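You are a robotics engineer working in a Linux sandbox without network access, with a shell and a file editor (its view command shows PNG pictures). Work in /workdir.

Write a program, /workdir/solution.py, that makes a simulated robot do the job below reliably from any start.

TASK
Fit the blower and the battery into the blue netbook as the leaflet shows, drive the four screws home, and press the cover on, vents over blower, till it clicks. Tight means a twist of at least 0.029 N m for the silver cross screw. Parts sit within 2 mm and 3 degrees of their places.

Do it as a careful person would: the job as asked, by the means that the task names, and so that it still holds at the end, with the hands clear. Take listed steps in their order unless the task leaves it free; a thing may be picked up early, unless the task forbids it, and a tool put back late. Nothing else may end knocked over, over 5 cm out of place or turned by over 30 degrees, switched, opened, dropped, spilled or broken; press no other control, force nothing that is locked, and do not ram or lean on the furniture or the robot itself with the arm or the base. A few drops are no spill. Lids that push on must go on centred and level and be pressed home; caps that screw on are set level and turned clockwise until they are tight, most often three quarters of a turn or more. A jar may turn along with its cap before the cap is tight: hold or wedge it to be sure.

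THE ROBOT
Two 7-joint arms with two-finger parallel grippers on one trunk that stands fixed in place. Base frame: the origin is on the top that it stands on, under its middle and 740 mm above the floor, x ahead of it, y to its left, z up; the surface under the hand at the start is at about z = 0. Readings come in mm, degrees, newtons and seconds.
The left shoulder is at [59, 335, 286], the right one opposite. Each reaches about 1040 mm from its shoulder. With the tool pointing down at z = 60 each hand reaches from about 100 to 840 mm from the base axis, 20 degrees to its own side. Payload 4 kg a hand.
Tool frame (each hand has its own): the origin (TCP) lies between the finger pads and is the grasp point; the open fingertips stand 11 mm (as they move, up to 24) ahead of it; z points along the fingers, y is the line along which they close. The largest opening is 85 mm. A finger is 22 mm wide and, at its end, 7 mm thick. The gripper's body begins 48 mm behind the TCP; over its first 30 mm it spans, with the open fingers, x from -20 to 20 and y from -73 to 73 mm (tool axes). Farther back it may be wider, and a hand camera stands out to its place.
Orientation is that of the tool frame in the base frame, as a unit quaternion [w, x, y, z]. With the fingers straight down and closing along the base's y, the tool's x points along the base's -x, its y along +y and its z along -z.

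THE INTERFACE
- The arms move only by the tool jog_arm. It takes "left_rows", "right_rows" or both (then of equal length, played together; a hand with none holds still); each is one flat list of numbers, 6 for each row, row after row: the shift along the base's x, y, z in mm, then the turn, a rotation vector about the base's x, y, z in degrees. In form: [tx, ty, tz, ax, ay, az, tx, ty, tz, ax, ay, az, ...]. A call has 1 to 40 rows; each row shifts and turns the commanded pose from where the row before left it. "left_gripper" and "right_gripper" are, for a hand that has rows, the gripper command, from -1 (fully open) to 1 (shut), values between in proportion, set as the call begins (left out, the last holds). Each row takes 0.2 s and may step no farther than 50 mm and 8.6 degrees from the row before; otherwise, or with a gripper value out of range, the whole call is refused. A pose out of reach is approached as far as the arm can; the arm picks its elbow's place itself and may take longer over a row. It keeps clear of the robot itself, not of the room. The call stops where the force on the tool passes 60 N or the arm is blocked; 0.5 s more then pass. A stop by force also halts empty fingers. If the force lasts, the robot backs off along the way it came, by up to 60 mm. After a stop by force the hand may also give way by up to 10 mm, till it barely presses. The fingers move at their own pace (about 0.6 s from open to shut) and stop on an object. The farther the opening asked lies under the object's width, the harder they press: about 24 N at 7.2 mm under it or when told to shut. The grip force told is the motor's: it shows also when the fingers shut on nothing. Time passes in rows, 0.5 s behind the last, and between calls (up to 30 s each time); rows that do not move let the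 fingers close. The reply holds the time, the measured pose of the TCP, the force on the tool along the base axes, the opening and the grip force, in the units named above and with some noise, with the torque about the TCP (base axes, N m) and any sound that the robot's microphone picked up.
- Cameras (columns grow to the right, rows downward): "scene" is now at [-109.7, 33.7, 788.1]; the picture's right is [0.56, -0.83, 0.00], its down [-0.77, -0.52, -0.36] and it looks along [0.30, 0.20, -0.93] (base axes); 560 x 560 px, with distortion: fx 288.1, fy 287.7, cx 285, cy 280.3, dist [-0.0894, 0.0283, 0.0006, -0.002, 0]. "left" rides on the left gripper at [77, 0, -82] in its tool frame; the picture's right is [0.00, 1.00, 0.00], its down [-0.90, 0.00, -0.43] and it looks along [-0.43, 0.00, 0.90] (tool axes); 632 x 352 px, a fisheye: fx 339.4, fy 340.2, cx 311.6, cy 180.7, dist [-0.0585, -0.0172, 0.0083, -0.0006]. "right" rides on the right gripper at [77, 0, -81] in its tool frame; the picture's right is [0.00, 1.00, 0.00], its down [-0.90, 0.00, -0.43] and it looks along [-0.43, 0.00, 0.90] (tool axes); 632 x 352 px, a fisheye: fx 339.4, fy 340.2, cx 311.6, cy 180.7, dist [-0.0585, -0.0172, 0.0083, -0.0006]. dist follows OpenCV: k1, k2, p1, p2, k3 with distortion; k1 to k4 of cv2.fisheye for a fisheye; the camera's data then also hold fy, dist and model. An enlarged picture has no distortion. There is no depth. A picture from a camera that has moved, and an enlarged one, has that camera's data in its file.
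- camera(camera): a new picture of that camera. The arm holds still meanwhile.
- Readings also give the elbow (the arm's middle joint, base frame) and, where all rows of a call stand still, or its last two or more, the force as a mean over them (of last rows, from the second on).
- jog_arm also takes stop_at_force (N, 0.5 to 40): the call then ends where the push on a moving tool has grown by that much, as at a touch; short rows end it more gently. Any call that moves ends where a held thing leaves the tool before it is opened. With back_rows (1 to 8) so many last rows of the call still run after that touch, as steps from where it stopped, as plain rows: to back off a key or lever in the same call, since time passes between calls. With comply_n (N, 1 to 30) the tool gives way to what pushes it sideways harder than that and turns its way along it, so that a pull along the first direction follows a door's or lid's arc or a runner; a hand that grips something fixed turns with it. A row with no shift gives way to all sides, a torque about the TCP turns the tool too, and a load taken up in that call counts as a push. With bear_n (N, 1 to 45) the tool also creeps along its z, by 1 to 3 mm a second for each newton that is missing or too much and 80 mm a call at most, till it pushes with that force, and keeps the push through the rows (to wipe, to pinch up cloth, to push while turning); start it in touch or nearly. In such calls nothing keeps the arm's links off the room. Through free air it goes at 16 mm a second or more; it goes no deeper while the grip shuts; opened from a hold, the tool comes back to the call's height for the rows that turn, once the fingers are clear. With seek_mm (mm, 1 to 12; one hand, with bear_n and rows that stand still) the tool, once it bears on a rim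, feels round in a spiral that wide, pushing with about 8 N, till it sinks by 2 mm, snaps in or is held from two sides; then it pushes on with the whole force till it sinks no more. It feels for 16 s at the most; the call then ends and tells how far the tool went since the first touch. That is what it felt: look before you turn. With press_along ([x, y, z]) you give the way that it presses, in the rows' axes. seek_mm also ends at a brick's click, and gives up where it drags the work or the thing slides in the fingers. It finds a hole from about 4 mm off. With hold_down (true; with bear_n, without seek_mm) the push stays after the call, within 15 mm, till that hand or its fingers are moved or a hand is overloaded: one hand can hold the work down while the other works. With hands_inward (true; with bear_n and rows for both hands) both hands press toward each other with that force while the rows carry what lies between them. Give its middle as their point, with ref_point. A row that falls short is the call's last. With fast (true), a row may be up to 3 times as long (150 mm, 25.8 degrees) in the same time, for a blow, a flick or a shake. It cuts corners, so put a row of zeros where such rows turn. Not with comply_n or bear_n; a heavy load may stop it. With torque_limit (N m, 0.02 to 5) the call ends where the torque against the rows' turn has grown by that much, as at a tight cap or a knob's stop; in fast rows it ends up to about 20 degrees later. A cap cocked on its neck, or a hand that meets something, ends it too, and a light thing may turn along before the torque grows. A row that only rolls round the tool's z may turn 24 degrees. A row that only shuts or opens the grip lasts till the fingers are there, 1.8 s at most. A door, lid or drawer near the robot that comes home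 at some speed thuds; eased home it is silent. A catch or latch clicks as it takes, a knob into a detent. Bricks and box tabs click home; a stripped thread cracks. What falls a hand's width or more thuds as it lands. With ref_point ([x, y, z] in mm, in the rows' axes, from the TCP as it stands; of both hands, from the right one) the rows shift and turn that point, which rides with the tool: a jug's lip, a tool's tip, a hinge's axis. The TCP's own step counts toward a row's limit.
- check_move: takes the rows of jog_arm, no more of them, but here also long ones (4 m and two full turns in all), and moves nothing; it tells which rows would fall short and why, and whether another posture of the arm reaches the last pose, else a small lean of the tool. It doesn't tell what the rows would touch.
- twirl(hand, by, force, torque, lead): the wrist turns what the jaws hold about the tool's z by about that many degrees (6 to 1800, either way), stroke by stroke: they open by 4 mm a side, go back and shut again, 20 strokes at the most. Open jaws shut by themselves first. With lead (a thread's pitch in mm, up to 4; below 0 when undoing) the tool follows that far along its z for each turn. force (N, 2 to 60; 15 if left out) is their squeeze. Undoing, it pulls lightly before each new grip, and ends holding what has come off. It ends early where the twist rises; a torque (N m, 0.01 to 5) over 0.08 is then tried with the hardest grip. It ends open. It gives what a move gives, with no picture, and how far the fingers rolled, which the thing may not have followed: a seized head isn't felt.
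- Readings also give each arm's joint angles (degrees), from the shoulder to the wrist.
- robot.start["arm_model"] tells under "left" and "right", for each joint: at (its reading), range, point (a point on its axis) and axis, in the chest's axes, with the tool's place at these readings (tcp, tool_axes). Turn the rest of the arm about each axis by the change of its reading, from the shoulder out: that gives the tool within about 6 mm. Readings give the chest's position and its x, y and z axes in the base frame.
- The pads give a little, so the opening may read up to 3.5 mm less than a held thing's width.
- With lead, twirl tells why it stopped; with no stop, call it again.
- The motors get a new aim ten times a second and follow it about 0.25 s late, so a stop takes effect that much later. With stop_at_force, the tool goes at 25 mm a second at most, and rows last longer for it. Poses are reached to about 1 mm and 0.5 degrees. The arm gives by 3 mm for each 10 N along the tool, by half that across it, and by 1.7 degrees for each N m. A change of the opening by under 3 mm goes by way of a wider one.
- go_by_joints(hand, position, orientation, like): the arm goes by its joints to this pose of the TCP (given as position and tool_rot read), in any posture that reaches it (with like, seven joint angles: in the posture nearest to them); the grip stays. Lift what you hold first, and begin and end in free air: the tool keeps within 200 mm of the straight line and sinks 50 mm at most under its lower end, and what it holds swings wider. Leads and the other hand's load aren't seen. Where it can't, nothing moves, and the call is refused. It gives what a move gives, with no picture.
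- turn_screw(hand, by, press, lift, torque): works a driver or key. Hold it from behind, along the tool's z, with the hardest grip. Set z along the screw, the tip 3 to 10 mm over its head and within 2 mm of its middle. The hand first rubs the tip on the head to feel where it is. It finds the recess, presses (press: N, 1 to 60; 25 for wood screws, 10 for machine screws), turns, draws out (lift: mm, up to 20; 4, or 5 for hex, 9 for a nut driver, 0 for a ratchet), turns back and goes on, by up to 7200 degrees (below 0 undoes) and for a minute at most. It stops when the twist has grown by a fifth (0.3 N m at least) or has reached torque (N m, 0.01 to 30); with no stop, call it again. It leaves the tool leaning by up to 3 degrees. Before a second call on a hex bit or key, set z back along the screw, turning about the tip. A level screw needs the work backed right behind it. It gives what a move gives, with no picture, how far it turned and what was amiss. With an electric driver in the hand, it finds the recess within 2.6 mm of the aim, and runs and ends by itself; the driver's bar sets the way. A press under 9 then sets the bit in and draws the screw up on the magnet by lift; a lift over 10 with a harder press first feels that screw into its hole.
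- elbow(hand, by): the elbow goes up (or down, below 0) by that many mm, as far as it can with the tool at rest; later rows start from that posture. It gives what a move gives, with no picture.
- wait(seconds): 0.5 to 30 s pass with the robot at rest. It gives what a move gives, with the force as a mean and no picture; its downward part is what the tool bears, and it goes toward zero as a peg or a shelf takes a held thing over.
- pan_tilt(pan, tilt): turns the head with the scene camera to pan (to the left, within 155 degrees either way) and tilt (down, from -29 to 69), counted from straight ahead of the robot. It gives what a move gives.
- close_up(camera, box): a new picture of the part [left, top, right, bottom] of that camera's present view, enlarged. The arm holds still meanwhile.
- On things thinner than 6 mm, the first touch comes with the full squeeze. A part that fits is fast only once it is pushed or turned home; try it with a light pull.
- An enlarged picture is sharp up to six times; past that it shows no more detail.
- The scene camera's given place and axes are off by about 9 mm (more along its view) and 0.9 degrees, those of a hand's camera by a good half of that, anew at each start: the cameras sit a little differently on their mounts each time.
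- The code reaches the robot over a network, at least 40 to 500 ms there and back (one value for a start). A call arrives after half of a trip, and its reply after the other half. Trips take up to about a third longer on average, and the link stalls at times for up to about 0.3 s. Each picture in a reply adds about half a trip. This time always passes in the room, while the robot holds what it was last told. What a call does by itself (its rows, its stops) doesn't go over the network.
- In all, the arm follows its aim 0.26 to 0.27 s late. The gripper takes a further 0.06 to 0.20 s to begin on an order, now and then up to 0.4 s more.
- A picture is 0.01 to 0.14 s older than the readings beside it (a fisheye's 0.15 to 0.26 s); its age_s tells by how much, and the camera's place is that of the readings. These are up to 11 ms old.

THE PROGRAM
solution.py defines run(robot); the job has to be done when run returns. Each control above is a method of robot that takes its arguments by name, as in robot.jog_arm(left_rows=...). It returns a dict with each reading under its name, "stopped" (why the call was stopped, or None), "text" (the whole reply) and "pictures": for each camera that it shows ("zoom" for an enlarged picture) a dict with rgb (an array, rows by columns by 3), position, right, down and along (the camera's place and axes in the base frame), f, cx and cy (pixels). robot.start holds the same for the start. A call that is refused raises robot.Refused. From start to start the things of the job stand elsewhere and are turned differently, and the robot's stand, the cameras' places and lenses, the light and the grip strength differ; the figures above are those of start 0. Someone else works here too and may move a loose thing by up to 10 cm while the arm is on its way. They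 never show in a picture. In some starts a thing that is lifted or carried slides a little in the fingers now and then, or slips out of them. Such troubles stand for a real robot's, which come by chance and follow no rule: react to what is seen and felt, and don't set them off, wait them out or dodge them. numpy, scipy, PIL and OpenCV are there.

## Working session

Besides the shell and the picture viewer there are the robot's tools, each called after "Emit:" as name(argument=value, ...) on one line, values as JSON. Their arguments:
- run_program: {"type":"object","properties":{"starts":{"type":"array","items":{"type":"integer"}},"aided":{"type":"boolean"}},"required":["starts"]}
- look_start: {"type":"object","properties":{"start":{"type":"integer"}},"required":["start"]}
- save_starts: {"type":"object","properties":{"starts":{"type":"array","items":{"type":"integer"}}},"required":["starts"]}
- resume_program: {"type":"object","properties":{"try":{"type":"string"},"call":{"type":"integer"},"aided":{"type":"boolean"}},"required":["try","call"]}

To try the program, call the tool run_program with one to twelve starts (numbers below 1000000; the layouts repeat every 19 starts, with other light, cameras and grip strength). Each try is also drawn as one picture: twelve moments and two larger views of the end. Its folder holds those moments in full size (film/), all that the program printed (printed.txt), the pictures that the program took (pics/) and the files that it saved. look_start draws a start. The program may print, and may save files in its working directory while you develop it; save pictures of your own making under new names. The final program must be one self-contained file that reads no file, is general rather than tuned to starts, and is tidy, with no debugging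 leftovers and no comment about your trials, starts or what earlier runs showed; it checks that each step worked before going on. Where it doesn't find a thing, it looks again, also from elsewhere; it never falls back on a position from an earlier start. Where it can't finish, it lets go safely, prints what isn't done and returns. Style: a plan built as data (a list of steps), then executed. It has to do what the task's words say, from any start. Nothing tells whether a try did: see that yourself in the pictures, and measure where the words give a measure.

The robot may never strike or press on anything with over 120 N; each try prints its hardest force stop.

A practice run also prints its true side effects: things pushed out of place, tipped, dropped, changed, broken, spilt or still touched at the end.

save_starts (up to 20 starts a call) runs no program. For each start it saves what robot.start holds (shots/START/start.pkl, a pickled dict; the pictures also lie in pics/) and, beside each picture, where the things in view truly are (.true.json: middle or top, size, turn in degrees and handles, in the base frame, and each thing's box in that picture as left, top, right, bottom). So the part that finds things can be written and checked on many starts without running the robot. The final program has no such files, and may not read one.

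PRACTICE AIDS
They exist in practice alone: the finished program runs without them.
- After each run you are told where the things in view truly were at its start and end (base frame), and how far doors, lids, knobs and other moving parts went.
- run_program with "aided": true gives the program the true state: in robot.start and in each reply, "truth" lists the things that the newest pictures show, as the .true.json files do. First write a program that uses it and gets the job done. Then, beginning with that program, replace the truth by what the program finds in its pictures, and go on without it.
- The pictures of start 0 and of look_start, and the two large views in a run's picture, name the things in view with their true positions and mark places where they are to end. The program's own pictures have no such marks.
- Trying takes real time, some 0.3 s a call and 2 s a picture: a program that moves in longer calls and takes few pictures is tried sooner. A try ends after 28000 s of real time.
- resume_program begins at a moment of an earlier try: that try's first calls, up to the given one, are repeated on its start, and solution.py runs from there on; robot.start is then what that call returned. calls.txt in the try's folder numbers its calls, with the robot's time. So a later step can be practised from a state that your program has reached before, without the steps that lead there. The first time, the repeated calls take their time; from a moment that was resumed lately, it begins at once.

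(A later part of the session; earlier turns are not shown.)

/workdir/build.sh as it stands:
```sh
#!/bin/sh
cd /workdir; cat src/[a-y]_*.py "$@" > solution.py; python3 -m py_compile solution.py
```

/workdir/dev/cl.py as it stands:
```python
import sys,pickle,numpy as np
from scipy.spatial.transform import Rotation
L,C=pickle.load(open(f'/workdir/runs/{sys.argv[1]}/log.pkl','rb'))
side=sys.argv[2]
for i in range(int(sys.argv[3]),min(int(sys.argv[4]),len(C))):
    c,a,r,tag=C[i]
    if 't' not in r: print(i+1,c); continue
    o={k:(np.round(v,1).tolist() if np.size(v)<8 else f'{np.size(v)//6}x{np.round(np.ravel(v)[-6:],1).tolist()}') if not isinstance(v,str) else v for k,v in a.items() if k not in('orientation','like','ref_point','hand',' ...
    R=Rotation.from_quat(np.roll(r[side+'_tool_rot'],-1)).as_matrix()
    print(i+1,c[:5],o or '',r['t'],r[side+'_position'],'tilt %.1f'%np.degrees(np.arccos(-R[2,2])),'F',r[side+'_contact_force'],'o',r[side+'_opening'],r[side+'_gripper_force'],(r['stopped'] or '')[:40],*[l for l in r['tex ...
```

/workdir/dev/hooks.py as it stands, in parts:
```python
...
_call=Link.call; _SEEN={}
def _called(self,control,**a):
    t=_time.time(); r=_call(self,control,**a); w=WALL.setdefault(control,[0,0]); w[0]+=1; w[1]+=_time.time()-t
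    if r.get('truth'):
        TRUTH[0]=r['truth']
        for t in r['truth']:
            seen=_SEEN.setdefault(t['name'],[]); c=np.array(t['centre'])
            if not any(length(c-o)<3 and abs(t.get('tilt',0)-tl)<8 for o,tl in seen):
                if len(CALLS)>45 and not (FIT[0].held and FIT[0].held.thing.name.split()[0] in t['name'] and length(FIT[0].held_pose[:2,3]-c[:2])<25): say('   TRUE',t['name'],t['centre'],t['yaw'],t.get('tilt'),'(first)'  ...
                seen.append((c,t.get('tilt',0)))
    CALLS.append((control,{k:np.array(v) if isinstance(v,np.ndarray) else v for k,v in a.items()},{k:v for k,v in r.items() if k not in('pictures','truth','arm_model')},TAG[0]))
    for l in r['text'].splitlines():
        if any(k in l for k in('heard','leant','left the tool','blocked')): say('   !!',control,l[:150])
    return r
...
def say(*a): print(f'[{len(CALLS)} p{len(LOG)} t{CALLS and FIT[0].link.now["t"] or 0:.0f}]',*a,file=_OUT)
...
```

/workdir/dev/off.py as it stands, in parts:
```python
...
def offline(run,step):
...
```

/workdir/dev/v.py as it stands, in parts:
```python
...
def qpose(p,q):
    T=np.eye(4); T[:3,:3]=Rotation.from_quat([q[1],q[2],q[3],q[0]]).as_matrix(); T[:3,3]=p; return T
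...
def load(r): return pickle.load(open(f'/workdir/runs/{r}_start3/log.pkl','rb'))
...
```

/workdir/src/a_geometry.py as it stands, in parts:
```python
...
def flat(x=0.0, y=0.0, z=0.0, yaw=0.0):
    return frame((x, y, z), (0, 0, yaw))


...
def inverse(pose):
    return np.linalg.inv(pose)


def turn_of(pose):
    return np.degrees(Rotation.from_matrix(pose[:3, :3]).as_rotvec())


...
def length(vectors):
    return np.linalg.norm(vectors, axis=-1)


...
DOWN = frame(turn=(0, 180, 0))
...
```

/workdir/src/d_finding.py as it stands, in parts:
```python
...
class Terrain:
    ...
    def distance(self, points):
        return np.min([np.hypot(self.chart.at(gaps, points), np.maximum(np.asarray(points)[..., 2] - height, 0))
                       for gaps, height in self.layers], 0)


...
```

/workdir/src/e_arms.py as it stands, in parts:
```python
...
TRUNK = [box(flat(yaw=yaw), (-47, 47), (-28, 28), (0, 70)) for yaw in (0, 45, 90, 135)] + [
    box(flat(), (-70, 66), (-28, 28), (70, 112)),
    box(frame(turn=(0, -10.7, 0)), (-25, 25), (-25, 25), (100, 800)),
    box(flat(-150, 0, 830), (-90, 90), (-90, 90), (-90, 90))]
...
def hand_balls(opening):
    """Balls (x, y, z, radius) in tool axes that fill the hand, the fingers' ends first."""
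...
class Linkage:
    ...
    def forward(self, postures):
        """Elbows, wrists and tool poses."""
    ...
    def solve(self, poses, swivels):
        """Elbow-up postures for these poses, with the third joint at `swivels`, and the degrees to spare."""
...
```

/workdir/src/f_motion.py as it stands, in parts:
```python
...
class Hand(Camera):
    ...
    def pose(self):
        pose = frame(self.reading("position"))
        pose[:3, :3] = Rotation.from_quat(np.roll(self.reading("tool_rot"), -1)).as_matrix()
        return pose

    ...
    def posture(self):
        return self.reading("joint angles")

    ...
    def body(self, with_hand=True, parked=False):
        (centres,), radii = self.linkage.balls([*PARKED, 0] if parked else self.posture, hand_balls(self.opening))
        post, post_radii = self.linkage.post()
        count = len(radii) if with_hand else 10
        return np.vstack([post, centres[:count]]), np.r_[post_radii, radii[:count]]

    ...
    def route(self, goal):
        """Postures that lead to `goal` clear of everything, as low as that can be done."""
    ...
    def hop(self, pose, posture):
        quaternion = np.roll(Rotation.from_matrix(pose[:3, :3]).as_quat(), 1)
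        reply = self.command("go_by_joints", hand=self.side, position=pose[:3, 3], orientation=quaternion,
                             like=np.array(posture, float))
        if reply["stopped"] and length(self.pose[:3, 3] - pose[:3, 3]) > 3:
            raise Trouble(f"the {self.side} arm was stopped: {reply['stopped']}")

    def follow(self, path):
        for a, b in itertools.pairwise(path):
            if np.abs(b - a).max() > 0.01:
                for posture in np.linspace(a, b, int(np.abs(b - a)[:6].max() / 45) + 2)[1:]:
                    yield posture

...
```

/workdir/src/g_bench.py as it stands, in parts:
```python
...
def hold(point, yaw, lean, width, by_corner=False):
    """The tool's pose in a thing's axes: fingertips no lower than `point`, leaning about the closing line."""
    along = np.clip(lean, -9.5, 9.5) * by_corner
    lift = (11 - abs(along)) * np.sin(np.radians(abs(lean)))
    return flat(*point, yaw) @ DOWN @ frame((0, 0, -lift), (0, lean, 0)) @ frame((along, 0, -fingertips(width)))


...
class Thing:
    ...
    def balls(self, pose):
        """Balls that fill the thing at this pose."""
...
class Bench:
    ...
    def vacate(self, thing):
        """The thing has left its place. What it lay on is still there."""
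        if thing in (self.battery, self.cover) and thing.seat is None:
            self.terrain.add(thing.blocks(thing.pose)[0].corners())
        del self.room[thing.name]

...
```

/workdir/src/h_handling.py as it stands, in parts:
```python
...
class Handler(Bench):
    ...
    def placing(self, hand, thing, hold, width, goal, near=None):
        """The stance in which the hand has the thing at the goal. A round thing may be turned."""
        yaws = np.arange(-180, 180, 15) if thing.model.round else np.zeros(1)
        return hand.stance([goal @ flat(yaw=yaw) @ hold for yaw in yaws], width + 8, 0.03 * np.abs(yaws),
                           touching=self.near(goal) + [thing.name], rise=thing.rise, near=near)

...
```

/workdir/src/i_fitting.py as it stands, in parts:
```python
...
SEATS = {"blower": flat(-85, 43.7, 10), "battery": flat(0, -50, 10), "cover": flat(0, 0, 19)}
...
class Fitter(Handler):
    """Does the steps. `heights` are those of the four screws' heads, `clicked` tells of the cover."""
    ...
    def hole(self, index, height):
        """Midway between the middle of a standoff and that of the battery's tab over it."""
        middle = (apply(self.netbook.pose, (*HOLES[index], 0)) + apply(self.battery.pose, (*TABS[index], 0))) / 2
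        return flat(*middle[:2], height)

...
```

```bash
cd /workdir/dev && python3 cl.py 038_start3 left 224 237; echo; python3 cl.py 038_start102 right 237 245;python3 cl.py 038_start102 left 237 245 | head -3; echo; python3 cl.py 038_start103 right 221 230; echo; python3 cl.py 038_start103 left 88 94; python3 cl.py 038_start103 left 107 115; grep -h "take .*True\|Slipped" ../runs/038_start{3,101,102,103,110}/trace.txt | cut -c1-60
```

```text
225 jog_a {'left_rows': [0.0, 0.0, 0.0, 0.0, 0.0, 0.0], 'left_gripper': 1.0} 414.1 [206.1, -260.8, 31.1] tilt 0.0 F [0.3, 0.2, -0.5] o 7.3 42.7 
226 go_by  415.1 [206.1, -260.1, 56.6] tilt 0.0 F [0.6, -0.3, 0.7] o 7.3 42.0 
227 go_by  416.2 [207.3, -259.9, 82.7] tilt 0.0 F [-0.3, 0.2, -0.1] o 7.3 42.1 
228 go_by  418.2 [230.3, -144.8, 82.6] tilt 0.0 F [0.1, 0.5, 0.0] o 7.3 42.2 
229 go_by  420.2 [219.7, -11.5, 82.8] tilt 0.0 F [-0.6, 0.0, -0.1] o 7.3 42.2 
230 go_by  421.2 [219.7, -10.9, 71.7] tilt 0.0 F [-0.6, -0.8, -1.3] o 7.3 42.2 
231 wait {'seconds': 0.5} 422.3 [219.8, -11.3, 71.1] tilt 0.0 F [0.4, 0.4, -0.2] o 7.3 42.3 
232 close_up
233 close_up
234 go_by  423.9 [221.5, -14.1, 54.8] tilt 0.0 F [-0.3, -0.2, 0.3] o 7.3 42.4 
235 jog_a {'left_rows': '17x[0.0, 0.0, -0.6, 0.0, 0.0, 0.0]', 'stop_at_force': 2} 425.9 [222.0, -14.7, 54.5] tilt 0.0 F [-0.7, 1.1, 2.9] o 0.1 31.2 stopped in row 7 (left hand): the force 
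236 jog_a {'left_rows': [0.0, 0.0, 0.0, 0.0, 0.0, 0.0], 'left_gripper': 0.8} 427.0 [222.5, -14.2, 53.3] tilt 0.0 F [-0.4, 0.6, 2.4] o 10.2 0.4 
237 go_by  428.4 [222.9, -13.7, 88.6] tilt 0.0 F [-1.0, 1.6, 0.7] o 10.2 0.1 

238 jog_a {'right_rows': [0.0, 0.0, 0.0, 0.0, 0.0, 0.0], 'right_gripper': 1.0} 435.8 [148.0, -190.7, 33.1] tilt 19.9 F [0.4, -0.1, 1.4] o 6.6 34.1 
239 go_by  437.0 [147.9, -190.9, 58.1] tilt 19.9 F [-0.3, 0.6, 0.1] o 6.6 35.2 
240 go_by  438.4 [149.4, -191.6, 83.1] tilt 19.9 F [-0.3, 0.0, -0.3] o 6.6 35.1 
241 go_by  441.1 [230.9, 13.4, 77.8] tilt 19.7 F [-0.1, -1.2, -0.1] o 6.6 35.0 
242 go_by  443.7 [224.7, 193.4, 82.9] tilt 19.6 F [-0.5, -0.4, -0.1] o 6.6 34.6 
243 go_by  444.6 [225.3, 192.9, 72.8] tilt 19.8 F [0.3, 0.3, 0.4] o 1.9 2.4 
244 jog_a {'right_rows': [0.0, 0.0, 0.0, 0.0, 0.0, 0.0], 'right_gripper': 0.7} 445.8 [225.2, 193.7, 73.2] tilt 19.8 F [-0.7, 0.5, 0.3] o 10.9 0.1 
245 go_by  446.9 [225.2, 193.6, 108.2] tilt 19.7 F [-0.4, -0.6, -1.0] o 10.9 0.1 
238 jog_a {'right_rows': [0.0, 0.0, 0.0, 0.0, 0.0, 0.0], 'right_gripper': 1.0} 435.8 [294.3, 329.9, 1016.2] tilt 100.0 F [0.3, -0.9, 0.4] o 58.2 0.1 
239 go_by  437.0 [294.4, 329.9, 1016.2] tilt 100.0 F [0.6, 0.2, -0.4] o 58.2 0.1 
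240 go_by  438.4 [294.3, 329.9, 1016.2] tilt 100.0 F [-0.4, -0.2, -1.3] o 58.2 0.0 

222 jog_a {'right_rows': [0.0, 0.0, 0.0, 0.0, 0.0, 0.0], 'right_gripper': 1.0} 401.2 [21.6, 171.6, 31.0] tilt 0.2 F [-0.2, -0.6, 0.5] o 7.3 35.7 
223 go_by  402.2 [21.2, 171.3, 56.6] tilt 0.2 F [0.4, 0.6, 0.2] o 7.3 35.8 
224 go_by  406.6 [22.7, 172.0, 236.6] tilt 0.2 F [-0.2, 0.3, 0.1] o 7.3 35.9 
225 go_by  409.1 [217.4, 170.3, 241.6] tilt 7.0 F [0.5, -0.6, 0.3] o 7.3 36.3 
226 go_by  411.1 [232.5, 262.7, 245.2] tilt 4.7 F [0.8, -0.7, 0.7] o 7.3 35.7 
227 go_by  413.1 [255.3, 317.3, 236.6] tilt 0.5 F [1.1, -0.3, -0.6] o 7.3 35.6 
228 go_by  414.6 [267.8, 359.7, 70.9] tilt 0.5 F [-0.7, -0.7, -0.4] o 0.0 27.5  heard: thud
229 jog_a {'right_rows': [0.0, 0.0, 0.0, 0.0, 0.0, 0.0], 'right_gripper': 0.8} 416.0 [267.9, 359.9, 71.2] tilt 0.5 F [-0.3, -0.5, 0.5] o 8.8 0.0 
230 go_by  417.1 [268.4, 359.8, 106.6] tilt 0.5 F [0.0, -0.4, 0.6] o 8.8 0.0 

89 jog_a {'left_rows': [0.0, 0.0, 0.0, 0.0, 0.0, 0.0], 'left_gripper': 1.0} 163.3 [335.7, -74.3, 24.0] tilt 0.6 F [0.8, -0.7, -0.7] o 49.5 35.1 
90 go_by  164.3 [335.6, -74.3, 53.9] tilt 0.6 F [0.6, 0.2, 0.3] o 49.5 35.8 
91 go_by  166.6 [337.3, -73.5, 234.7] tilt 0.6 F [0.3, -0.1, -0.3] o 49.5 35.5 
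92 go_by  169.2 [423.9, 180.8, 243.2] tilt 0.4 F [0.0, 0.3, 0.0] o 49.5 36.1 
93 go_by  171.9 [346.9, 384.4, 234.6] tilt 0.2 F [-0.1, 0.1, 0.5] o 0.2 28.6 stopped (left hand): the held thing left heard: thud
94 go_by  178.4 [298.4, 437.9, 84.2] tilt 9.8 F [-0.4, 0.3, 1.2] o 0.2 28.5 
108 close_up
109 jog_a {'left_rows': '9x[0.0, 0.0, -2.9, 0.0, 0.0, 0.0]', 'stop_at_force': 4} 202.0 [428.6, 315.2, 30.8] tilt 6.1 F [0.1, 1.0, 0.4] o 63.1 0.1 
110 go_by  202.9 [429.2, 315.0, 26.4] tilt 5.7 F [0.0, -0.5, 0.6] o 63.2 0.0 
111 jog_a {'left_rows': [0.0, 0.0, 0.0, 0.0, 0.0, 0.0], 'left_gripper': 1.0} 204.8 [429.3, 315.0, 26.8] tilt 5.8 F [0.0, 0.5, 1.0] o 49.3 35.2 
112 go_by  206.2 [429.8, 314.7, 56.7] tilt 5.8 F [-0.5, -0.2, 0.7] o 49.3 35.9 
113 go_by  207.4 [434.2, 316.9, 79.9] tilt 5.8 F [-0.5, -0.5, 0.2] o 49.3 35.8 
114 go_by  210.2 [345.1, 384.6, 79.3] tilt 7.9 F [-0.7, -0.7, 0.4] o 0.2 28.9 stopped (left hand): the held thing left
115 jog_a {'left_rows': [0.0, 0.0, 0.0, 0.0, 0.0, 0.0], 'left_gripper': 0.8} 211.2 [345.2, 384.5, 79.3] tilt 7.9 F [-1.5, -0.3, -0.9] o 9.8 0.0 
[74 p28 t132]   take blower -> True
[76 p28 t139] TROUBLE Slipped('the held thing slipped out of
[93 p32 t172]   take blower -> True
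[120 p36 t232]   take battery -> True
[146 p40 t286]   take screw 1 -> True
[177 p45 t332]   take screw 3 -> True
[226 p55 t415]   take screw 4 -> True
[235 p57 t426] TROUBLE Slipped('the held thing slipped out o
[274 p71 t468]   take screw 2 -> True
[92 p33 t189]   take blower -> True
[125 p37 t267]   take battery -> True
[161 p41 t342]   take battery -> True
[162 p41 t343] TROUBLE Slipped('the held thing slipped out o
[183 p45 t376]   take battery -> True
[208 p49 t426]   take screw 1 -> True
[218 p51 t450] TROUBLE Slipped('the held thing slipped out o
[248 p59 t510]   take screw 2 -> True
[89 p33 t168]   take blower -> True
[119 p37 t235]   take battery -> True
[149 p41 t289]   take screw 1 -> True
[181 p46 t344]   take screw 2 -> True
[210 p51 t390]   take screw 3 -> True
[239 p56 t437]   take screw 4 -> True
[243 p56 t445] TROUBLE Slipped('the held thing slipped out o
[90 p33 t164]   take blower -> True
[93 p33 t172] TROUBLE Slipped('the held thing slipped out of
[112 p37 t206]   take blower -> True
[114 p37 t210] TROUBLE Slipped('the held thing slipped out o
[131 p40 t241]   take blower -> True
[160 p44 t302]   take battery -> True
[190 p48 t351]   take screw 2 -> True
[223 p53 t402]   take screw 1 -> True
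[228 p53 t415] TROUBLE Slipped('the held thing slipped out o
[255 p61 t446]   take screw 3 -> True
[289 p66 t504]   take screw 4 -> True
[95 p33 t198]   take blower -> True
[130 p37 t264]   take battery -> True
[160 p41 t324]   take screw 1 -> True
[197 p46 t390]   take screw 2 -> True
[234 p51 t456]   take screw 4 -> True
[268 p56 t521]   take screw 3 -> True
[309 p61 t596]   take screwdriver -> True
```

```bash
cd /workdir/dev && cat > slides.py <<'E'
import sys,pickle,numpy as np,glob
for d in sorted(glob.glob('/workdir/runs/'+sys.argv[1]+'_*')):
    L,C=pickle.load(open(d+'/log.pkl','rb')); out=[]
    for side in('left','right'):
        shut=False
        for i,(c,a,r,tag) in enumerate(C):
            if side+'_gripper' in a: shut=a[side+'_gripper']>0.99; t0=r['t']; held=r[side+'_opening']>3; continue
            if shut and held and 't' in r:
                if r[side+'_gripper_force']<25 or r[side+'_opening']<2.5:
                    out.append((i+1,side,round(r['t']-t0),r[side+'_gripper_force'],r[side+'_opening']))
                    if r[side+'_opening']<2.5: held=False
    print(d[-9:],sorted(out)[:14])
E
python3 slides.py 038
```

```text
_start101 [(92, 'left', 1, 0.6, 49.1), (161, 'right', 1, 0.8, 52.2), (162, 'right', 2, 21.0, 0.1), (217, 'right', 24, 0.2, 6.4), (218, 'right', 26, 29.6, 0.2)]
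_start102 [(243, 'right', 9, 2.4, 1.9)]
_start103 [(93, 'left', 9, 28.6, 0.2), (114, 'left', 5, 28.9, 0.2), (228, 'right', 13, 27.5, 0.0)]
_start104 []
_start105 []
_start106 []
_start108 []
_start110 []
_start111 [(99, 'left', 1, 20.9, 7.4), (100, 'left', 3, 21.0, 7.4), (101, 'left', 4, 20.8, 7.4), (102, 'left', 6, 20.9, 7.4), (103, 'left', 10, 20.4, 7.4), (117, 'left', 2, 20.4, 49.4), (118, 'left', 4, 20.6, 49.4), (119, 'left', 12, 20.7, 49.4), (120, 'left', 20, 20.3, 49.4), (121, 'left', 23, 20.2, 49.4), (122, 'left', 24, 20.3, 49.4), (124, 'left', 27, 20.5, 49.4), (125, 'left', 32, 20.5, 49.4), (126, 'left', 34, 20.1, 49.4)]
_start116 []
_start118 []
38_start3 [(76, 'right', 8, 31.5, 0.0), (235, 'left', 12, 31.2, 0.1)]
```

```bash
cd /workdir && tail -22 runs/038_start111/trace.txt | cut -c1-200 | head -14; grep -n -i "refus" runs/038_start111/calls.txt | head -3 | cut -c1-400; echo; sed -n '/STEP 3/,$p' runs/038_start116/trace.txt | cut -c1-200 | head -14;  grep -n -i -B3 "refus" runs/038_start116/calls.txt | head -8 | cut -c1-400; grep -n -i -B3 "refus" runs/038_start108/calls.txt | head -8 | cut -c1-400; sed -n '128,134p' runs/038_start116/calls.txt | cut -c1-330
```

```text
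[139 p39 t323]   screw_heads [p38] [255.9, 128.6, 22.0] -> [Head([175.1, 141.8, 22.0] 0.96 0.01) Head([181.0, 234.2, 22.0] 0.92 0.01) Head([155.5, 117.4, 22.0] 0.84 0.02) Head([363.9, 22.1, 22.0] 0.80
[139 p39 t323]   best_grasp battery -> Grasp(right [0.0, 0.0, 21.8, -0.0, 0.0] [67.0, 45.0, 0.0, 95.0, 0.0, 40.0, 114.0] -10)
[139 p39 t323]   best_grasp battery -> Grasp(right [0.0, 0.0, 21.8, -0.0, 0.0] [67.0, 45.0, 0.0, 95.0, 0.0, 40.0, 114.0] -10)
[140 p39 t327]   jog {'right_gripper': -0.5492957746478873} [226.2, 75.1, 158.9, 60.1, 170.0] j3,7 [0.0, -11.0] open 65.9 [0.6, 0.2, 0.4] [0.06, -0.02, 0.03] 
[143 p40 t336]   fit_lying BATTERY [p38 p39] -> Fit([255.9, 129.0, 11.5, 0.9, 0.8] 0.87 0.95)
[143 p40 t336]   measure BATTERY [p39] -> Fit([255.9, 129.0, 11.5, 0.9, 0.8] 0.83 0.75)
[146 p40 t343]   jog {'right_gripper': 1.0} [255.7, 128.6, 33.5, -179.2, 179.1] j3,7 [-5.0, 110.0] open 52.2 [-0.3, 0.3, -0.6] [0.0, 0.02, 0.01] 
[146 p40 t343]   hold battery [-0.2, 0.1, 22.0, 179.9, 179.9] -> None
[147 p40 t344]   take battery -> True
[149 p40 t354] TROUBLE Stuck('go_by_joints was refused: it found no way there; nothing moved') at call < _called < command < _cmded < hop < travel < approach < carry < bring < fit_part
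[150 p40 t356] STEP 2 fit the battery
[150 p40 t356] TROUBLE Stuck('go_by_joints was refused: it found no way there; nothing moved') at call < _called < command < _cmded < hop < travel < approach < carry < bring < fit_part
[151 p40 t358] STEP 2 fit the battery
[151 p40 t358] TROUBLE Stuck('go_by_joints was refused: it found no way there; nothing moved') at call < _called < command < _cmded < hop < travel < approach < carry < bring < fit_part

[117 p34 t212] STEP 3 stand a screw in hole 1
[117 p34 t212]   best_grasp screw 1 -> Grasp(right [0.3, 0.4, 32.9, 60.0, 20.0] [93.0, 42.0, 0.0, 110.0, 43.0, 16.0, 106.0] 18)
[117 p34 t212]   use right -> right
[120 p35 t216]   screw_heads [p34] [90.9, 190.9, 12.0] -> [Head([90.7, 189.8, 0.0] 0.93 0.90)]
[120 p35 t216]   best_grasp screw 1 -> Grasp(right [0.3, 0.4, 32.9, 60.0, 20.0] [93.0, 42.0, 0.0, 110.0, 44.0, 16.0, 106.0] 18)
[121 p35 t218]   jog {'right_gripper': 0.5070422535211268} [107.3, 132.0, 89.0, 104.9, 170.2] j3,7 [-1.0, 29.0] open 21.1 [0.5, 0.2, -1.6] [0.0, -0.04, 0.03] 
[125 p36 t225]   screw_heads [p35] [90.7, 189.8, 0.0] -> [Head([90.5, 190.0, 0.0] 0.71 0.08)]
[128 p36 t230]   jog {'right_gripper': 1.0} [90.7, 190.0, 32.9, -120.2, 160.1] j3,7 [1.0, 108.0] open 7.0 [-0.3, -0.3, 0.9] [-0.02, 0.0, -0.01] 
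[128 p36 t230]   hold screw 1 [11.4, -0.0, 30.9, -118.7, 160.1] -> None
[129 p36 t231]   take screw 1 -> True
[131 p36 t238] TROUBLE Stuck('go_by_joints was refused: it found no way there; nothing moved') at call < _called < command < _cmded < hop < travel < approach < carry < set_screw
[131 p36 t238] STEP 3 stand a screw in hole 1
[131 p36 t238] TROUBLE Stuck('go_by_joints was refused: it found no way there; nothing moved') at call < _called < command < _cmded < hop < travel < approach < carry < set_screw
[131 p36 t238] STEP 3 stand a screw in hole 1
128 230.0 s jog_arm
129 231.2 s go_by_joints
130 233.8 s go_by_joints
131 238.1 s go_by_joints
132 247.1 s go_by_joints
133 248.3 s go_by_joints
134 249.2 s go_by_joints
```

```bash
cd /workdir/dev && cat > t1.py <<'E'
from off import *
def hist(run,side,a,b):
    L,C=pickle.load(open(f'/workdir/runs/{run}/log.pkl','rb'))
    for i in range(a,b):
        c,ar,r,_=C[i]
        if c=='go_by_joints': print(i+1,'like',np.round(ar['like']),'got',np.round(r[side+'_joint angles']),r[side+'_position'],r['t'])
    return L,C
L,C=hist('038_start116','right',127,132)
f=offline('038_start116',3); f.link.now=C[130][2]; h=f.hand=f.hands['right']; s=f.screws[0] if 0 else [s for s in f.screws if s.name=='screw 1'][0]
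print(h.linkage.limits.T)
g=inverse(qpose(C[127][2]['right_position'],C[127][2]['right_tool_rot']))@flat(90.7,189.8,0); f.room.pop(s.name); f.hold(s,g)
st=f.placing(h,s,inverse(g),7,f.hole(0,15)); ab=flat(z=25)@st.pose; q=h.linkage.solve(ab,st.posture[2])[0][0]
for p in h.follow(h.route(q)): print(p.round(),h.linkage.forward(p)[2][0][:3,3])
L,C=hist('038_start111','right',145,151)
f=offline('038_start111',2); f.link.now=C[148][2]; h=f.hand=f.hands['right']; s=f.battery
g=inverse(qpose(C[145][2]['right_position'],C[145][2]['right_tool_rot']))@flat(255.9,129,11.5,0.9); f.vacate(s); f.hold(s,g)
st=f.placing(h,s,inverse(g),52,f.netbook.pose@SEATS['battery']); ab=flat(z=30)@st.pose; q=h.linkage.solve(ab,st.posture[2])[0][0]
for p in h.follow(h.route(q)): print(p.round(),h.linkage.forward(p)[2][0][:3,3])
L,C=hist('038_start108','right',700,720)
E
python3 t1.py; sed -n '/^\[69[0-9] /,/^\[73[5-9]/p' ../runs/038_start108/trace.txt | cut -c1-220 | grep -v screw_heads | head -30
```

```text
129 like [ 94.  38.   1. 109.  34.  18. 116.] got [ 92.  38.  -1. 109.  37.  19. 113.] [90.8, 190.1, 58.1] 231.2
130 like [ 92.  21.  -1.  97.  15.  46. 138.] got [ 91.  21.  -2.  97.  16.  46. 137.] [92.0, 189.9, 238.0] 233.8
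131 like [74. 36.  8. 70. -2. 64. 70.] got [74. 36.  8. 70. -2. 64. 70.] [284.8, 231.3, 237.3] 238.1
132 like [ 73.  38.   0. 111. -34.  37. -60.] got [ 73.  38.  -0. 111. -34.  37. -60.] [79.6, 100.3, 57.9] 247.1
[[-175. -126. -175.    2. -175. -117. -175.]
 [ 175.  126.  175.  145.  175.  117.  175.]]
[ 72.  63.   0.  48. -21.  66. -94.] [174.43 357.26  72.91]
147 like [ 64.  41.  -5.  95.   4.  43. 111.] got [ 63.  42.  -6.  95.   5.  43. 110.] [256.2, 129.0, 63.7] 344.2
148 like [ 63.  39.  -6.  94.   4.  46. 111.] got [ 62.  40.  -6.  94.   5.  46. 110.] [257.4, 129.0, 87.8] 350.8
149 like [71. 52. -3. 65.  2. 62. 60.] got [72. 52. -2. 65.  2. 62. 61.] [243.3, 256.0, 88.6] 354.4
150 like [72. 50. -2. 63.  2. 67. 61.] got [71. 50. -2. 63.  2. 66. 61.] [243.3, 255.8, 123.9] 356.3
151 like [71. 48. -2. 60.  2. 71. 61.] got [71. 48. -3. 60.  2. 72. 61.] [243.9, 256.4, 159.8] 358.1
[692 p126 t1283]   measure DRIVER [p125] -> Fit([173.8, -155.0, 38.1, -120.2, 0.6] 0.87 0.55)
[692 p126 t1283]   hold screwdriver [-7.5, 0.4, 106.5, -90.2, 175.7] -> None
[694 p126 t1290]   jog {'bear_n': 6, 'torque_limit': 0.07} [174.2, -155.4, 21.6, 60.1, 0.6] j3,7 [19.0, -94.0] open 21.1 [-1.6, -2.3, 7.6] [-0.16, 0.19, -0.03] 
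[698 p127 t1297]   measure DRIVER [p126] -> Fit([174.9, -154.9, 37.4, -120.0, 0.2] 0.87 0.55)
[698 p127 t1297]   hold screwdriver [-8.0, 0.6, 106.5, -90.2, 175.4] -> None
[700 p127 t1304]   jog {'bear_n': 6, 'torque_limit': 0.07} [174.1, -155.4, 21.4, 60.2, 0.3] j3,7 [6.0, -100.0] open 21.1 [-1.1, -1.9, 3.5] [-0.24, 0.14, -0.01] 
[704 p128 t1311]   measure DRIVER [p127] -> Fit([173.3, -154.6, 37.3, -120.4, 0.2] 0.87 0.55)
[704 p128 t1311]   hold screwdriver [-7.9, 0.4, 106.5, -90.2, 175.4] -> None
[705 p128 t1318]    TRUE silver cross screw [175.0, -156.0, 18.0] 155.0 0 
[706 p128 t1318]   jog {'bear_n': 6, 'torque_limit': 0.07} [174.6, -155.8, 21.0, 60.1, 0.4] j3,7 [4.0, -101.0] open 21.1 [-1.7, -1.1, 3.9] [-0.14, 0.11, -0.01] 
[710 p129 t1325]   measure DRIVER [p128] -> Fit([175.5, -154.8, 36.6, -120.2, 1.2] 0.87 0.55)
[710 p129 t1325]   hold screwdriver [-8.5, 0.5, 106.4, -90.2, 175.1] -> None
[712 p129 t1332]   jog {'bear_n': 6, 'torque_limit': 0.07} [174.3, -155.6, 20.7, 60.1, 0.2] j3,7 [-1.0, -102.0] open 21.1 [-2.0, -0.5, 4.6] [-0.04, 0.28, -0.01] 
[716 p130 t1339]   measure DRIVER [p129] -> Fit([175.0, -155.0, 36.5, -119.8, 0.2] 0.87 0.55)
[716 p130 t1339]   hold screwdriver [-8.9, 0.3, 106.4, -90.2, 174.9] -> None
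[718 p130 t1344]   jog {'bear_n': 6, 'torque_limit': 0.07} [175.1, -157.2, 21.6, 154.5, 0.4] j3,7 [-12.0, 10.0] open 21.1 [-1.0, -1.8, 3.8] [-0.26, 0.04, 0.0] 
[718 p130 t1344] TROUBLE Stuck('go_by_joints was refused: it found no way there; nothing moved') at call < _called < command < _cmded < hop < nudge < drive_screw
[719 p130 t1349] STEP 10 drive the screw in hole 4 home
[719 p130 t1349]   best_grasp screwdriver -> Grasp(right [0.0, 0.0, 106.0, -135.0, 0.0] [-2.0, 17.0, 0.0, 131.0, -0.0, 32.0, 47.0] 36)
[719 p130 t1349]   driving right 3 -> Driving(Stance([176.0, -156.7, 128.0, -105.0, 0.0] [56.0, 6.0, 0.0, 142.0, 0.0, 32.0, 19.0] 35) 180)
[719 p130 t1349]   best_grasp screwdriver -> None
[719 p130 t1349]   driving right 3 -> Driving(Stance([176.7, -156.9, 128.8, -30.2, 5.1] [49.0, 6.0, 0.0, 142.0, -9.0, 33.0, 109.0] 35) 180)
[722 p131 t1356]   measure NETBOOK [p130] -> Fit([235.0, -48.4, 0.0, -89.7, 0.0] 0.96 0.38)
[723 p132 t1356]   measure DRIVER [p131] -> Fit([176.3, -156.7, 43.8, -120.0, 0.3] 0.87 0.55)
[723 p132 t1356]   hold screwdriver [-9.0, 0.5, 106.4, -90.2, 174.8] -> None
[726 p132 t1363]   feel [230.4, -131.9, 10.0, -120.0, 0.0] 10 -> 0.02
[726 p132 t1363]   hold screwdriver [-9.0, 0.5, 106.4, -90.2, 174.8] -> None
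[729 p133 t1365]   measure DRIVER [p132] -> Fit([229.6, -131.7, 41.7, -119.9, 0.1] 0.87 0.55)
[729 p133 t1365]   hold screwdriver [-8.9, 0.3, 106.4, -90.2, 174.8] -> None
[732 p134 t1368]   measure DRIVER [p133] -> Fit([175.8, -156.1, 36.4, -120.0, 0.1] 0.87 0.55)Traceback (most recent call last):
  File "/workdir/dev/t1.py", line 17, in <module>
    st=f.placing(h,s,inverse(g),52,f.netbook.pose@SEATS['battery']); ab=flat(z=30)@st.pose; q=h.linkage.solve(ab,st.posture[2])[0][0]
                                                                                                                 ~~~~~~~~~~^^^
TypeError: 'NoneType' object is not subscriptable
```

```bash
cd /workdir && cat > dev/r.py <<'E'
RESUME=('038_start116',3)
def _run(robot):
    f=Fitter(robot); FIT[0]=f; h=f.hand=f.hands['right']
    def go(q):
        try: h.hop(h.linkage.forward(q)[2][0],q); return 'ok'
        except Trouble as e: return str(e)[25:60]
    def gaps(q):
        c,r=h.linkage.balls(q,hand_balls(7)); p,pr=f.hands['left'].body()
        g=length(c[0][:,None]-p)-r[:,None]-pr; i,j=np.unravel_index(g.argmin(),g.shape); t=min((b.distance(c[0])-r).min() for b in TRUNK)
        return round(g.min()),int(i),int(j),'trunk',round(t)
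    goal=np.array([72.,63,0,48,-21,66,-94]); q0=h.posture
    for s in np.linspace(0,1,11)[1:]:
        q=q0+(goal-q0)*s; say(s.round(1),q.round(),h.linkage.forward(q)[2][0][:3,3].round(),gaps(q),go(q))
    for yaw in (-94,-60,-30,0,30,60,90):
      for x in (215,200,185,170,155):
        q=goal.copy(); q[6]=yaw; P=h.linkage.forward(q)[2][0]; P=flat(x-P[0,3],0,110-P[2,3])@P; q=h.linkage.solve(P,0)[0][0]
        r=go(q); say(yaw,x,gaps(q),r)
        if r!='ok':
            d=(P@inverse(h.pose)); say('   ',robot.check_move(right_rows=[*map(float,(P-h.pose)[:3,3]),*map(float,turn_of(d))])['text'][:300]); break
E
./build.sh dev/hooks.py dev/r.py
```

```text
(no output)
```

Emit:
resume_program(try="038_start116", call=131)

```text
start 116: the program ran to its end; ended at 301 s after 47 calls; force stops 0; side effects: nb screw is still touched; picture: runs/039_start116/film.png
truly, at the start (base frame, mm): netbook blower middle [225.0, -68.0, 4.0], turned -92.0 degrees; flat netbook battery middle [222.0, 42.0, 17.0], turned -8.0 degrees; silver cross screw middle [93.0, 152.0, 6.0], turned -7.0 degrees; silver cross screw middle [-1.0, 182.0, 6.0], turned 128.0 degrees; silver cross screw middle [90.0, 190.0, 6.0], turned 1.0 degrees; blue netbook cover middle [198.0, 558.0, 23.0], turned -4.0 degrees; green cross screwdriver middle [333.0, -89.0, 70.0], turned -85.0 degrees; screwdriver foot middle [332.0, -89.0, 20.0], turned -85.0 degrees; battery rest middle [221.0, 35.0, 6.0], turned -8.0 degrees; leaflet middle [499.0, 293.0, 133.0], turned -93.0 degrees; screw rail middle [150.0, -85.0, 9.0], turned -90.0 degrees; blue netbook middle [235.0, 250.0, 13.0], turned -90.0 degrees; cover rest middle [237.0, 556.0, 10.0], turned 68.0 degrees; new case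 fan middle [170.0, -250.0, 5.0], turned -90.0 degrees
truly, at the end (base frame, mm): netbook blower middle [279.0, 336.0, 14.0], turned -90.0 degrees; flat netbook battery middle [191.0, 251.0, 15.0], turned -90.0 degrees; silver cross screw middle [93.0, 152.0, 6.0], turned -7.0 degrees; silver cross screw middle [-1.0, 182.0, 6.0], turned 128.0 degrees; silver cross screw middle [140.0, 367.0, 89.0], turned -92.0 degrees; blue netbook cover middle [198.0, 558.0, 23.0], turned -4.0 degrees; blue netbook middle [235.0, 250.0, 13.0], turned -90.0 degrees; cover rest middle [237.0, 556.0, 10.0], turned 68.0 degrees; leaflet middle [499.0, 293.0, 133.0], turned -93.0 degrees; battery rest middle [221.0, 35.0, 6.0], turned -8.0 degrees
```

```bash
cd /workdir && cut -c1-330 runs/039_start116/trace.txt
```

```text
[1 p0 t240] 0.1 [74. 39.  8. 68. -4. 64. 54.] [276. 246. 222.] (93, 28, 7, 'trunk', 167) ok
[2 p0 t242] 0.2 [74. 41.  7. 65. -6. 65. 37.] [266. 261. 206.] (104, 28, 7, 'trunk', 164) ok
[3 p0 t243] 0.3 [74. 44.  6. 63. -8. 65. 21.] [255. 276. 189.] (104, 25, 6, 'trunk', 161) ok
[4 p0 t245] 0.4 [ 73.  47.   5.  61. -10.  65.   4.] [244. 290. 173.] (92, 25, 6, 'trunk', 159) ok
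[5 p0 t247] 0.5 [ 73.  50.   4.  59. -12.  65. -12.] [234. 304. 156.] (84, 25, 5, 'trunk', 158) ok
[6 p0 t248] 0.6 [ 73.  52.   3.  57. -14.  65. -28.] [222. 316. 139.] (75, 29, 6, 'trunk', 156) ok
[7 p0 t250] 0.7 [ 73.  55.   3.  55. -15.  65. -45.] [211. 328. 122.] (56, 29, 5, 'trunk', 153) ok
[8 p0 t252] 0.8 [ 72.  58.   2.  52. -17.  66. -61.] [200. 339. 105.] (43, 29, 5, 'trunk', 151) ok
[9 p0 t254] 0.9 [ 72.  60.   1.  50. -19.  66. -78.] [189. 349.  89.] (39, 29, 4, 'trunk', 149) ok
[10 p0 t255] 1.0 [ 72.  63.   0.  48. -21.  66. -94.] [177. 359.  73.] (39, 29, 4, 'trunk', 147) ok
[11 p0 t257] -94 215 (75, 29, 5, 'trunk', 158) ok
[12 p0 t258] -94 200 (61, 29, 5, 'trunk', 155) ok
[13 p0 t259] -94 185 (46, 29, 5, 'trunk', 151) ok
[14 p0 t260] -94 170 (32, 29, 5, 'trunk', 147) ok
[15 p0 t261] -94 155 (17, 29, 5, 'trunk', 144) ok
[16 p0 t264] -60 215 (66, 29, 5, 'trunk', 158) ok
[17 p0 t264] -60 200 (51, 29, 5, 'trunk', 155) ok
[18 p0 t266] -60 185 (37, 29, 5, 'trunk', 151) ok
[19 p0 t266] -60 170 (22, 29, 5, 'trunk', 147) ok
[20 p0 t268] -60 155 (7, 29, 5, 'trunk', 144) ok
[21 p0 t270] -30 215 (72, 29, 5, 'trunk', 158) ok
[22 p0 t271] -30 200 (58, 29, 5, 'trunk', 155) ok
[23 p0 t272] -30 185 (43, 29, 5, 'trunk', 151) ok
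[24 p0 t273] -30 170 (28, 29, 5, 'trunk', 147) ok
[25 p0 t274] -30 155 (13, 29, 5, 'trunk', 144) ok
[26 p0 t277] 0 215 (78, 25, 4, 'trunk', 158) ok
[27 p0 t278] 0 200 (63, 25, 4, 'trunk', 155) ok
[28 p0 t279] 0 185 (49, 25, 4, 'trunk', 151) ok
[29 p0 t280] 0 170 (34, 25, 4, 'trunk', 147) ok
[30 p0 t282] 0 155 (20, 25, 4, 'trunk', 144) ok
[31 p0 t284] 30 215 (73, 25, 4, 'trunk', 158) ok
[32 p0 t285] 30 200 (58, 25, 4, 'trunk', 155) ok
[33 p0 t286] 30 185 (43, 25, 4, 'trunk', 151) ok
[34 p0 t287] 30 170 (29, 25, 4, 'trunk', 147) ok
[34 p0 t287] 30 155 (14, 25, 4, 'trunk', 144)  it found no way there; nothing mov
[34 p0 t287]     right hand would fall short: row 1 (row 1: the arm would meet the robot's body; short by 6.0 mm and 0.0 degrees; no clear posture reaches the last pose from here; it does with the tool turned by [10.0, 11.0, -1.0] degrees about the base axes)
[35 p0 t290] 60 215 (76, 25, 4, 'trunk', 158) ok
[36 p0 t291] 60 200 (61, 25, 4, 'trunk', 155) ok
[37 p0 t293] 60 185 (46, 25, 4, 'trunk', 151) ok
[38 p0 t294] 60 170 (31, 25, 4, 'trunk', 147) ok
[38 p0 t294] 60 155 (16, 25, 4, 'trunk', 144)  it found no way there; nothing mov
[38 p0 t294]     every row is in reach
[39 p0 t297] 90 215 (43, 28, 5, 'trunk', 158) ok
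[40 p0 t298] 90 200 (29, 28, 5, 'trunk', 155) ok
[41 p0 t299] 90 185 (16, 28, 5, 'trunk', 151) ok
[42 p0 t300] 90 170 (4, 28, 5, 'trunk', 147) ok
[43 p0 t301] 90 155 (-7, 28, 5, 'trunk', 144) ok
[43 p0 t301] END wall 194 cpu 1 {'go_by_joints': (43, 63)}
```

```bash
cd /workdir && python3 - <<'E'
s=open('dev/hooks.py').read()
s=s.replace("""    t=_time.time(); r=_call(self,control,**a); w=""","""    t=_time.time()
    try: r=_call(self,control,**a)
    except Stuck as e:
        say('   !! REFUSED',control,str(e)[-70:],*([a['hand'],'from',np.round(self.now[a['hand']+'_joint angles']).tolist(),'to',np.round(a['like']).tolist(),np.round(a['position']).tolist()] if control=='go_by_joints' else [])); raise
    w=""")
open('dev/hooks.py','w').write(s)
E
cat > dev/r.py <<'E'
RESUME=('038_start116',3); ONLY=(3,)
ATTEMPTS=1
Fitter.give_up=lambda self: None
E
./build.sh dev/hooks.py dev/r.py; grep STEP runs/038_start116/trace.txt | head -5
```

```text
[0 p0 t0] STEP 0 look at the table
[58 p26 t78] STEP 1 fit the blower
[90 p30 t163] STEP 2 fit the battery
[117 p34 t212] STEP 3 stand a screw in hole 1
[131 p36 t238] STEP 3 stand a screw in hole 1
```

Emit:
resume_program(try="038_start116", call=117)

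```text
start 116: the program ran to its end; ended at 237 s after 15 calls; force stops 0; side effects: nb screw is still touched; picture: runs/040_start116/film.png
truly, at the start (base frame, mm): netbook blower middle [225.0, -68.0, 4.0], turned -92.0 degrees; flat netbook battery middle [222.0, 42.0, 17.0], turned -8.0 degrees; silver cross screw middle [93.0, 152.0, 6.0], turned -7.0 degrees; silver cross screw middle [-1.0, 182.0, 6.0], turned 128.0 degrees; silver cross screw middle [90.0, 190.0, 6.0], turned 1.0 degrees; blue netbook cover middle [198.0, 558.0, 23.0], turned -4.0 degrees; green cross screwdriver middle [333.0, -89.0, 70.0], turned -85.0 degrees; screwdriver foot middle [332.0, -89.0, 20.0], turned -85.0 degrees; battery rest middle [221.0, 35.0, 6.0], turned -8.0 degrees; leaflet middle [499.0, 293.0, 133.0], turned -93.0 degrees; screw rail middle [150.0, -85.0, 9.0], turned -90.0 degrees; blue netbook middle [235.0, 250.0, 13.0], turned -90.0 degrees; cover rest middle [237.0, 556.0, 10.0], turned 68.0 degrees; new case fan middle [170.0, -250.0, 5.0], turned -90.0 degrees
truly, at the end (base frame, mm): netbook blower middle [279.0, 336.0, 14.0], turned -90.0 degrees; flat netbook battery middle [191.0, 251.0, 15.0], turned -90.0 degrees; silver cross screw middle [93.0, 152.0, 6.0], turned -7.0 degrees; silver cross screw middle [-1.0, 182.0, 6.0], turned 128.0 degrees; silver cross screw middle [280.0, 242.0, 214.0], turned -103.0 degrees; blue netbook cover middle [198.0, 558.0, 23.0], turned -4.0 degrees; blue netbook middle [235.0, 250.0, 13.0], turned -90.0 degrees; leaflet middle [499.0, 293.0, 133.0], turned -93.0 degrees; battery rest middle [221.0, 35.0, 6.0], turned -8.0 degrees; green cross screwdriver middle [333.0, -89.0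, 70.0], turned -85.0 degrees; screwdriver foot middle [332.0, -89.0, 20.0], turned -85.0 degrees; cover rest middle [237.0, 556.0, 10.0], turned 68.0 degrees; screw rail middle [150.0, -85.0, 9.0], turned -90.0 degrees
Stopped because go_by_joints was refused: it found no way there; nothing moved. Not done: stand a screw in hole 1.
```

```bash
cd /workdir && grep -E "REFUSED" runs/040_start116/trace.txt | cut -c1-300; cd dev; cat > t1.py <<'E'
from off import *
L,C=pickle.load(open('/workdir/runs/040_start116/log.pkl','rb'))
for c,ar,r,_ in C[-4:]:
    if c=='go_by_joints': print(np.round(ar['like']),np.round(r['right_joint angles']),r['right_position'])
print(C[-1][2]['left_joint angles'],C[-1][2]['left_elbow'])
E
python3 t1.py
```

```text
[14 p2 t237]    !! REFUSED go_by_joints go_by_joints was refused: it found no way there; nothing moved right from [75.0, 36.0, 9.0, 70.0, -3.0, 64.0, 71.0] to [72.0, 57.0, 0.0, 30.0, -20.0, 89.0, -102.0] [174.0, 357.0, 239.0]
[ 95.  38.   3. 110.  31.  17. 119.] [ 93.  38.   1. 110.  34.  18. 116.] [91.0, 189.6, 58.6]
[ 93.  21.   1.  97.  14.  46. 139.] [ 90.  21.  -4.  97.  16.  46. 137.] [93.1, 189.7, 238.8]
[74. 36.  9. 70. -3. 64. 70.] [75. 36.  9. 70. -3. 64. 71.] [284.0, 231.7, 238.7]
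[-2.1, -24.9, 1.0, 44.8, -3.4, 60.3, -158.8] [-118.8, 331.0, 669.1]
```

```bash
cd /workdir && cat > dev/r.py <<'E'
RESUME=('038_start116',3)
def _run(robot):
    f=Fitter(robot); FIT[0]=f; h=f.hand=f.hands['right']
    def go(q):
        try: h.hop(h.linkage.forward(q)[2][0],q); return 'ok'
        except Trouble as e: return 'NO'
    def gaps(q):
        c,r=h.linkage.balls(q,hand_balls(7)); p,pr=f.hands['left'].body()
        g=length(c[0][:,None]-p)-r[:,None]-pr; i,j=np.unravel_index(g.argmin(),g.shape)
        return round(g.min()),int(i),int(j),c[0][i].round().tolist()
    goal=np.array([72.,57,0,30,-20,89,-102]); q0=h.posture
    for s in np.linspace(0,1,11)[1:]:
        q=q0+(goal-q0)*s; say(s.round(1),gaps(q),go(q))
    base=h.linkage.forward(goal)[2][0]
    for z,y,yaw in ((239,357,0),(239,300,0),(239,335,90),(160,335,0),(300,335,0),(160,335,-90),(239,335,-90)):
        for x in (260,*range(230,120,-12)):
            P=flat(x,y,z,0)@DOWN@flat(yaw=yaw+180); q,sp=h.linkage.solve(P,0); q=q[0]
            if sp[0]<0: say('out of reach'); break
            r=go(q)
            if r!='ok': say(z,y,yaw,x,gaps(q),r); break
        else: say(z,y,yaw,x,gaps(q),r)
        P=flat(270,y-30,z,0)@DOWN@flat(yaw=yaw+180); go(h.linkage.solve(P,0)[0][0])
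E
./build.sh dev/hooks.py dev/r.py
```

```text
(no output)
```

Emit:
resume_program(try="038_start116", call=131)

```text
start 116: the program ran to its end; ended at 300 s after 40 calls; force stops 0; side effects: nb screw is still touched; picture: runs/041_start116/film.png
truly, at the start (base frame, mm): netbook blower middle [225.0, -68.0, 4.0], turned -92.0 degrees; flat netbook battery middle [222.0, 42.0, 17.0], turned -8.0 degrees; silver cross screw middle [93.0, 152.0, 6.0], turned -7.0 degrees; silver cross screw middle [-1.0, 182.0, 6.0], turned 128.0 degrees; silver cross screw middle [90.0, 190.0, 6.0], turned 1.0 degrees; blue netbook cover middle [198.0, 558.0, 23.0], turned -4.0 degrees; green cross screwdriver middle [333.0, -89.0, 70.0], turned -85.0 degrees; screwdriver foot middle [332.0, -89.0, 20.0], turned -85.0 degrees; battery rest middle [221.0, 35.0, 6.0], turned -8.0 degrees; leaflet middle [499.0, 293.0, 133.0], turned -93.0 degrees; screw rail middle [150.0, -85.0, 9.0], turned -90.0 degrees; blue netbook middle [235.0, 250.0, 13.0], turned -90.0 degrees; cover rest middle [237.0, 556.0, 10.0], turned 68.0 degrees; new case fan middle [170.0, -250.0, 5.0], turned -90.0 degrees
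truly, at the end (base frame, mm): netbook blower middle [279.0, 336.0, 14.0], turned -90.0 degrees; flat netbook battery middle [191.0, 251.0, 15.0], turned -90.0 degrees; silver cross screw middle [270.0, 314.0, 213.0], turned -151.0 degrees; blue netbook cover middle [198.0, 558.0, 23.0], turned -4.0 degrees; blue netbook middle [235.0, 250.0, 13.0], turned -90.0 degrees; leaflet middle [499.0, 293.0, 133.0], turned -93.0 degrees; battery rest middle [221.0, 35.0, 6.0], turned -8.0 degrees; green cross screwdriver middle [333.0, -89.0, 70.0], turned -85.0 degrees
```

```bash
cd /workdir && grep -v REFUSED runs/041_start116/trace.txt | cut -c1-200
```

```text
[1 p0 t240] 0.1 (97, 28, 7, [226.0, 306.0, 336.0]) ok
[2 p0 t242] 0.2 (112, 28, 7, [242.0, 331.0, 340.0]) ok
[3 p0 t243] 0.3 (102, 25, 7, [228.0, 270.0, 298.0]) ok
[4 p0 t245] 0.4 (89, 25, 7, [220.0, 291.0, 300.0]) ok
[5 p0 t247] 0.5 (81, 25, 7, [215.0, 311.0, 302.0]) ok
[6 p0 t249] 0.6 (75, 29, 7, [197.0, 280.0, 327.0]) ok
[7 p0 t250] 0.7 (59, 29, 7, [185.0, 301.0, 331.0]) ok
[8 p0 t252] 0.8 (49, 29, 7, [175.0, 321.0, 335.0]) ok
[9 p0 t254] 0.9 (45, 29, 7, [170.0, 341.0, 339.0]) ok
[10 p0 t256] 1.0 (43, 24, 7, [178.0, 324.0, 300.0]) ok
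[10 p0 t256] out of reach
[17 p0 t264] 239 300 0 158 (2, 29, 7, [118.0, 300.0, 331.0]) NO
[18 p0 t266] out of reach
[26 p0 t283] 160 335 0 158 (-19, 29, 6, [118.0, 335.0, 252.0]) NO
[27 p0 t284] out of reach
[34 p0 t297] 160 335 -90 170 (9, 25, 5, [144.0, 335.0, 222.0]) NO
[35 p0 t298] out of reach
[36 p0 t300] END wall 59 cpu 0 {'go_by_joints': (36, 52)}
```

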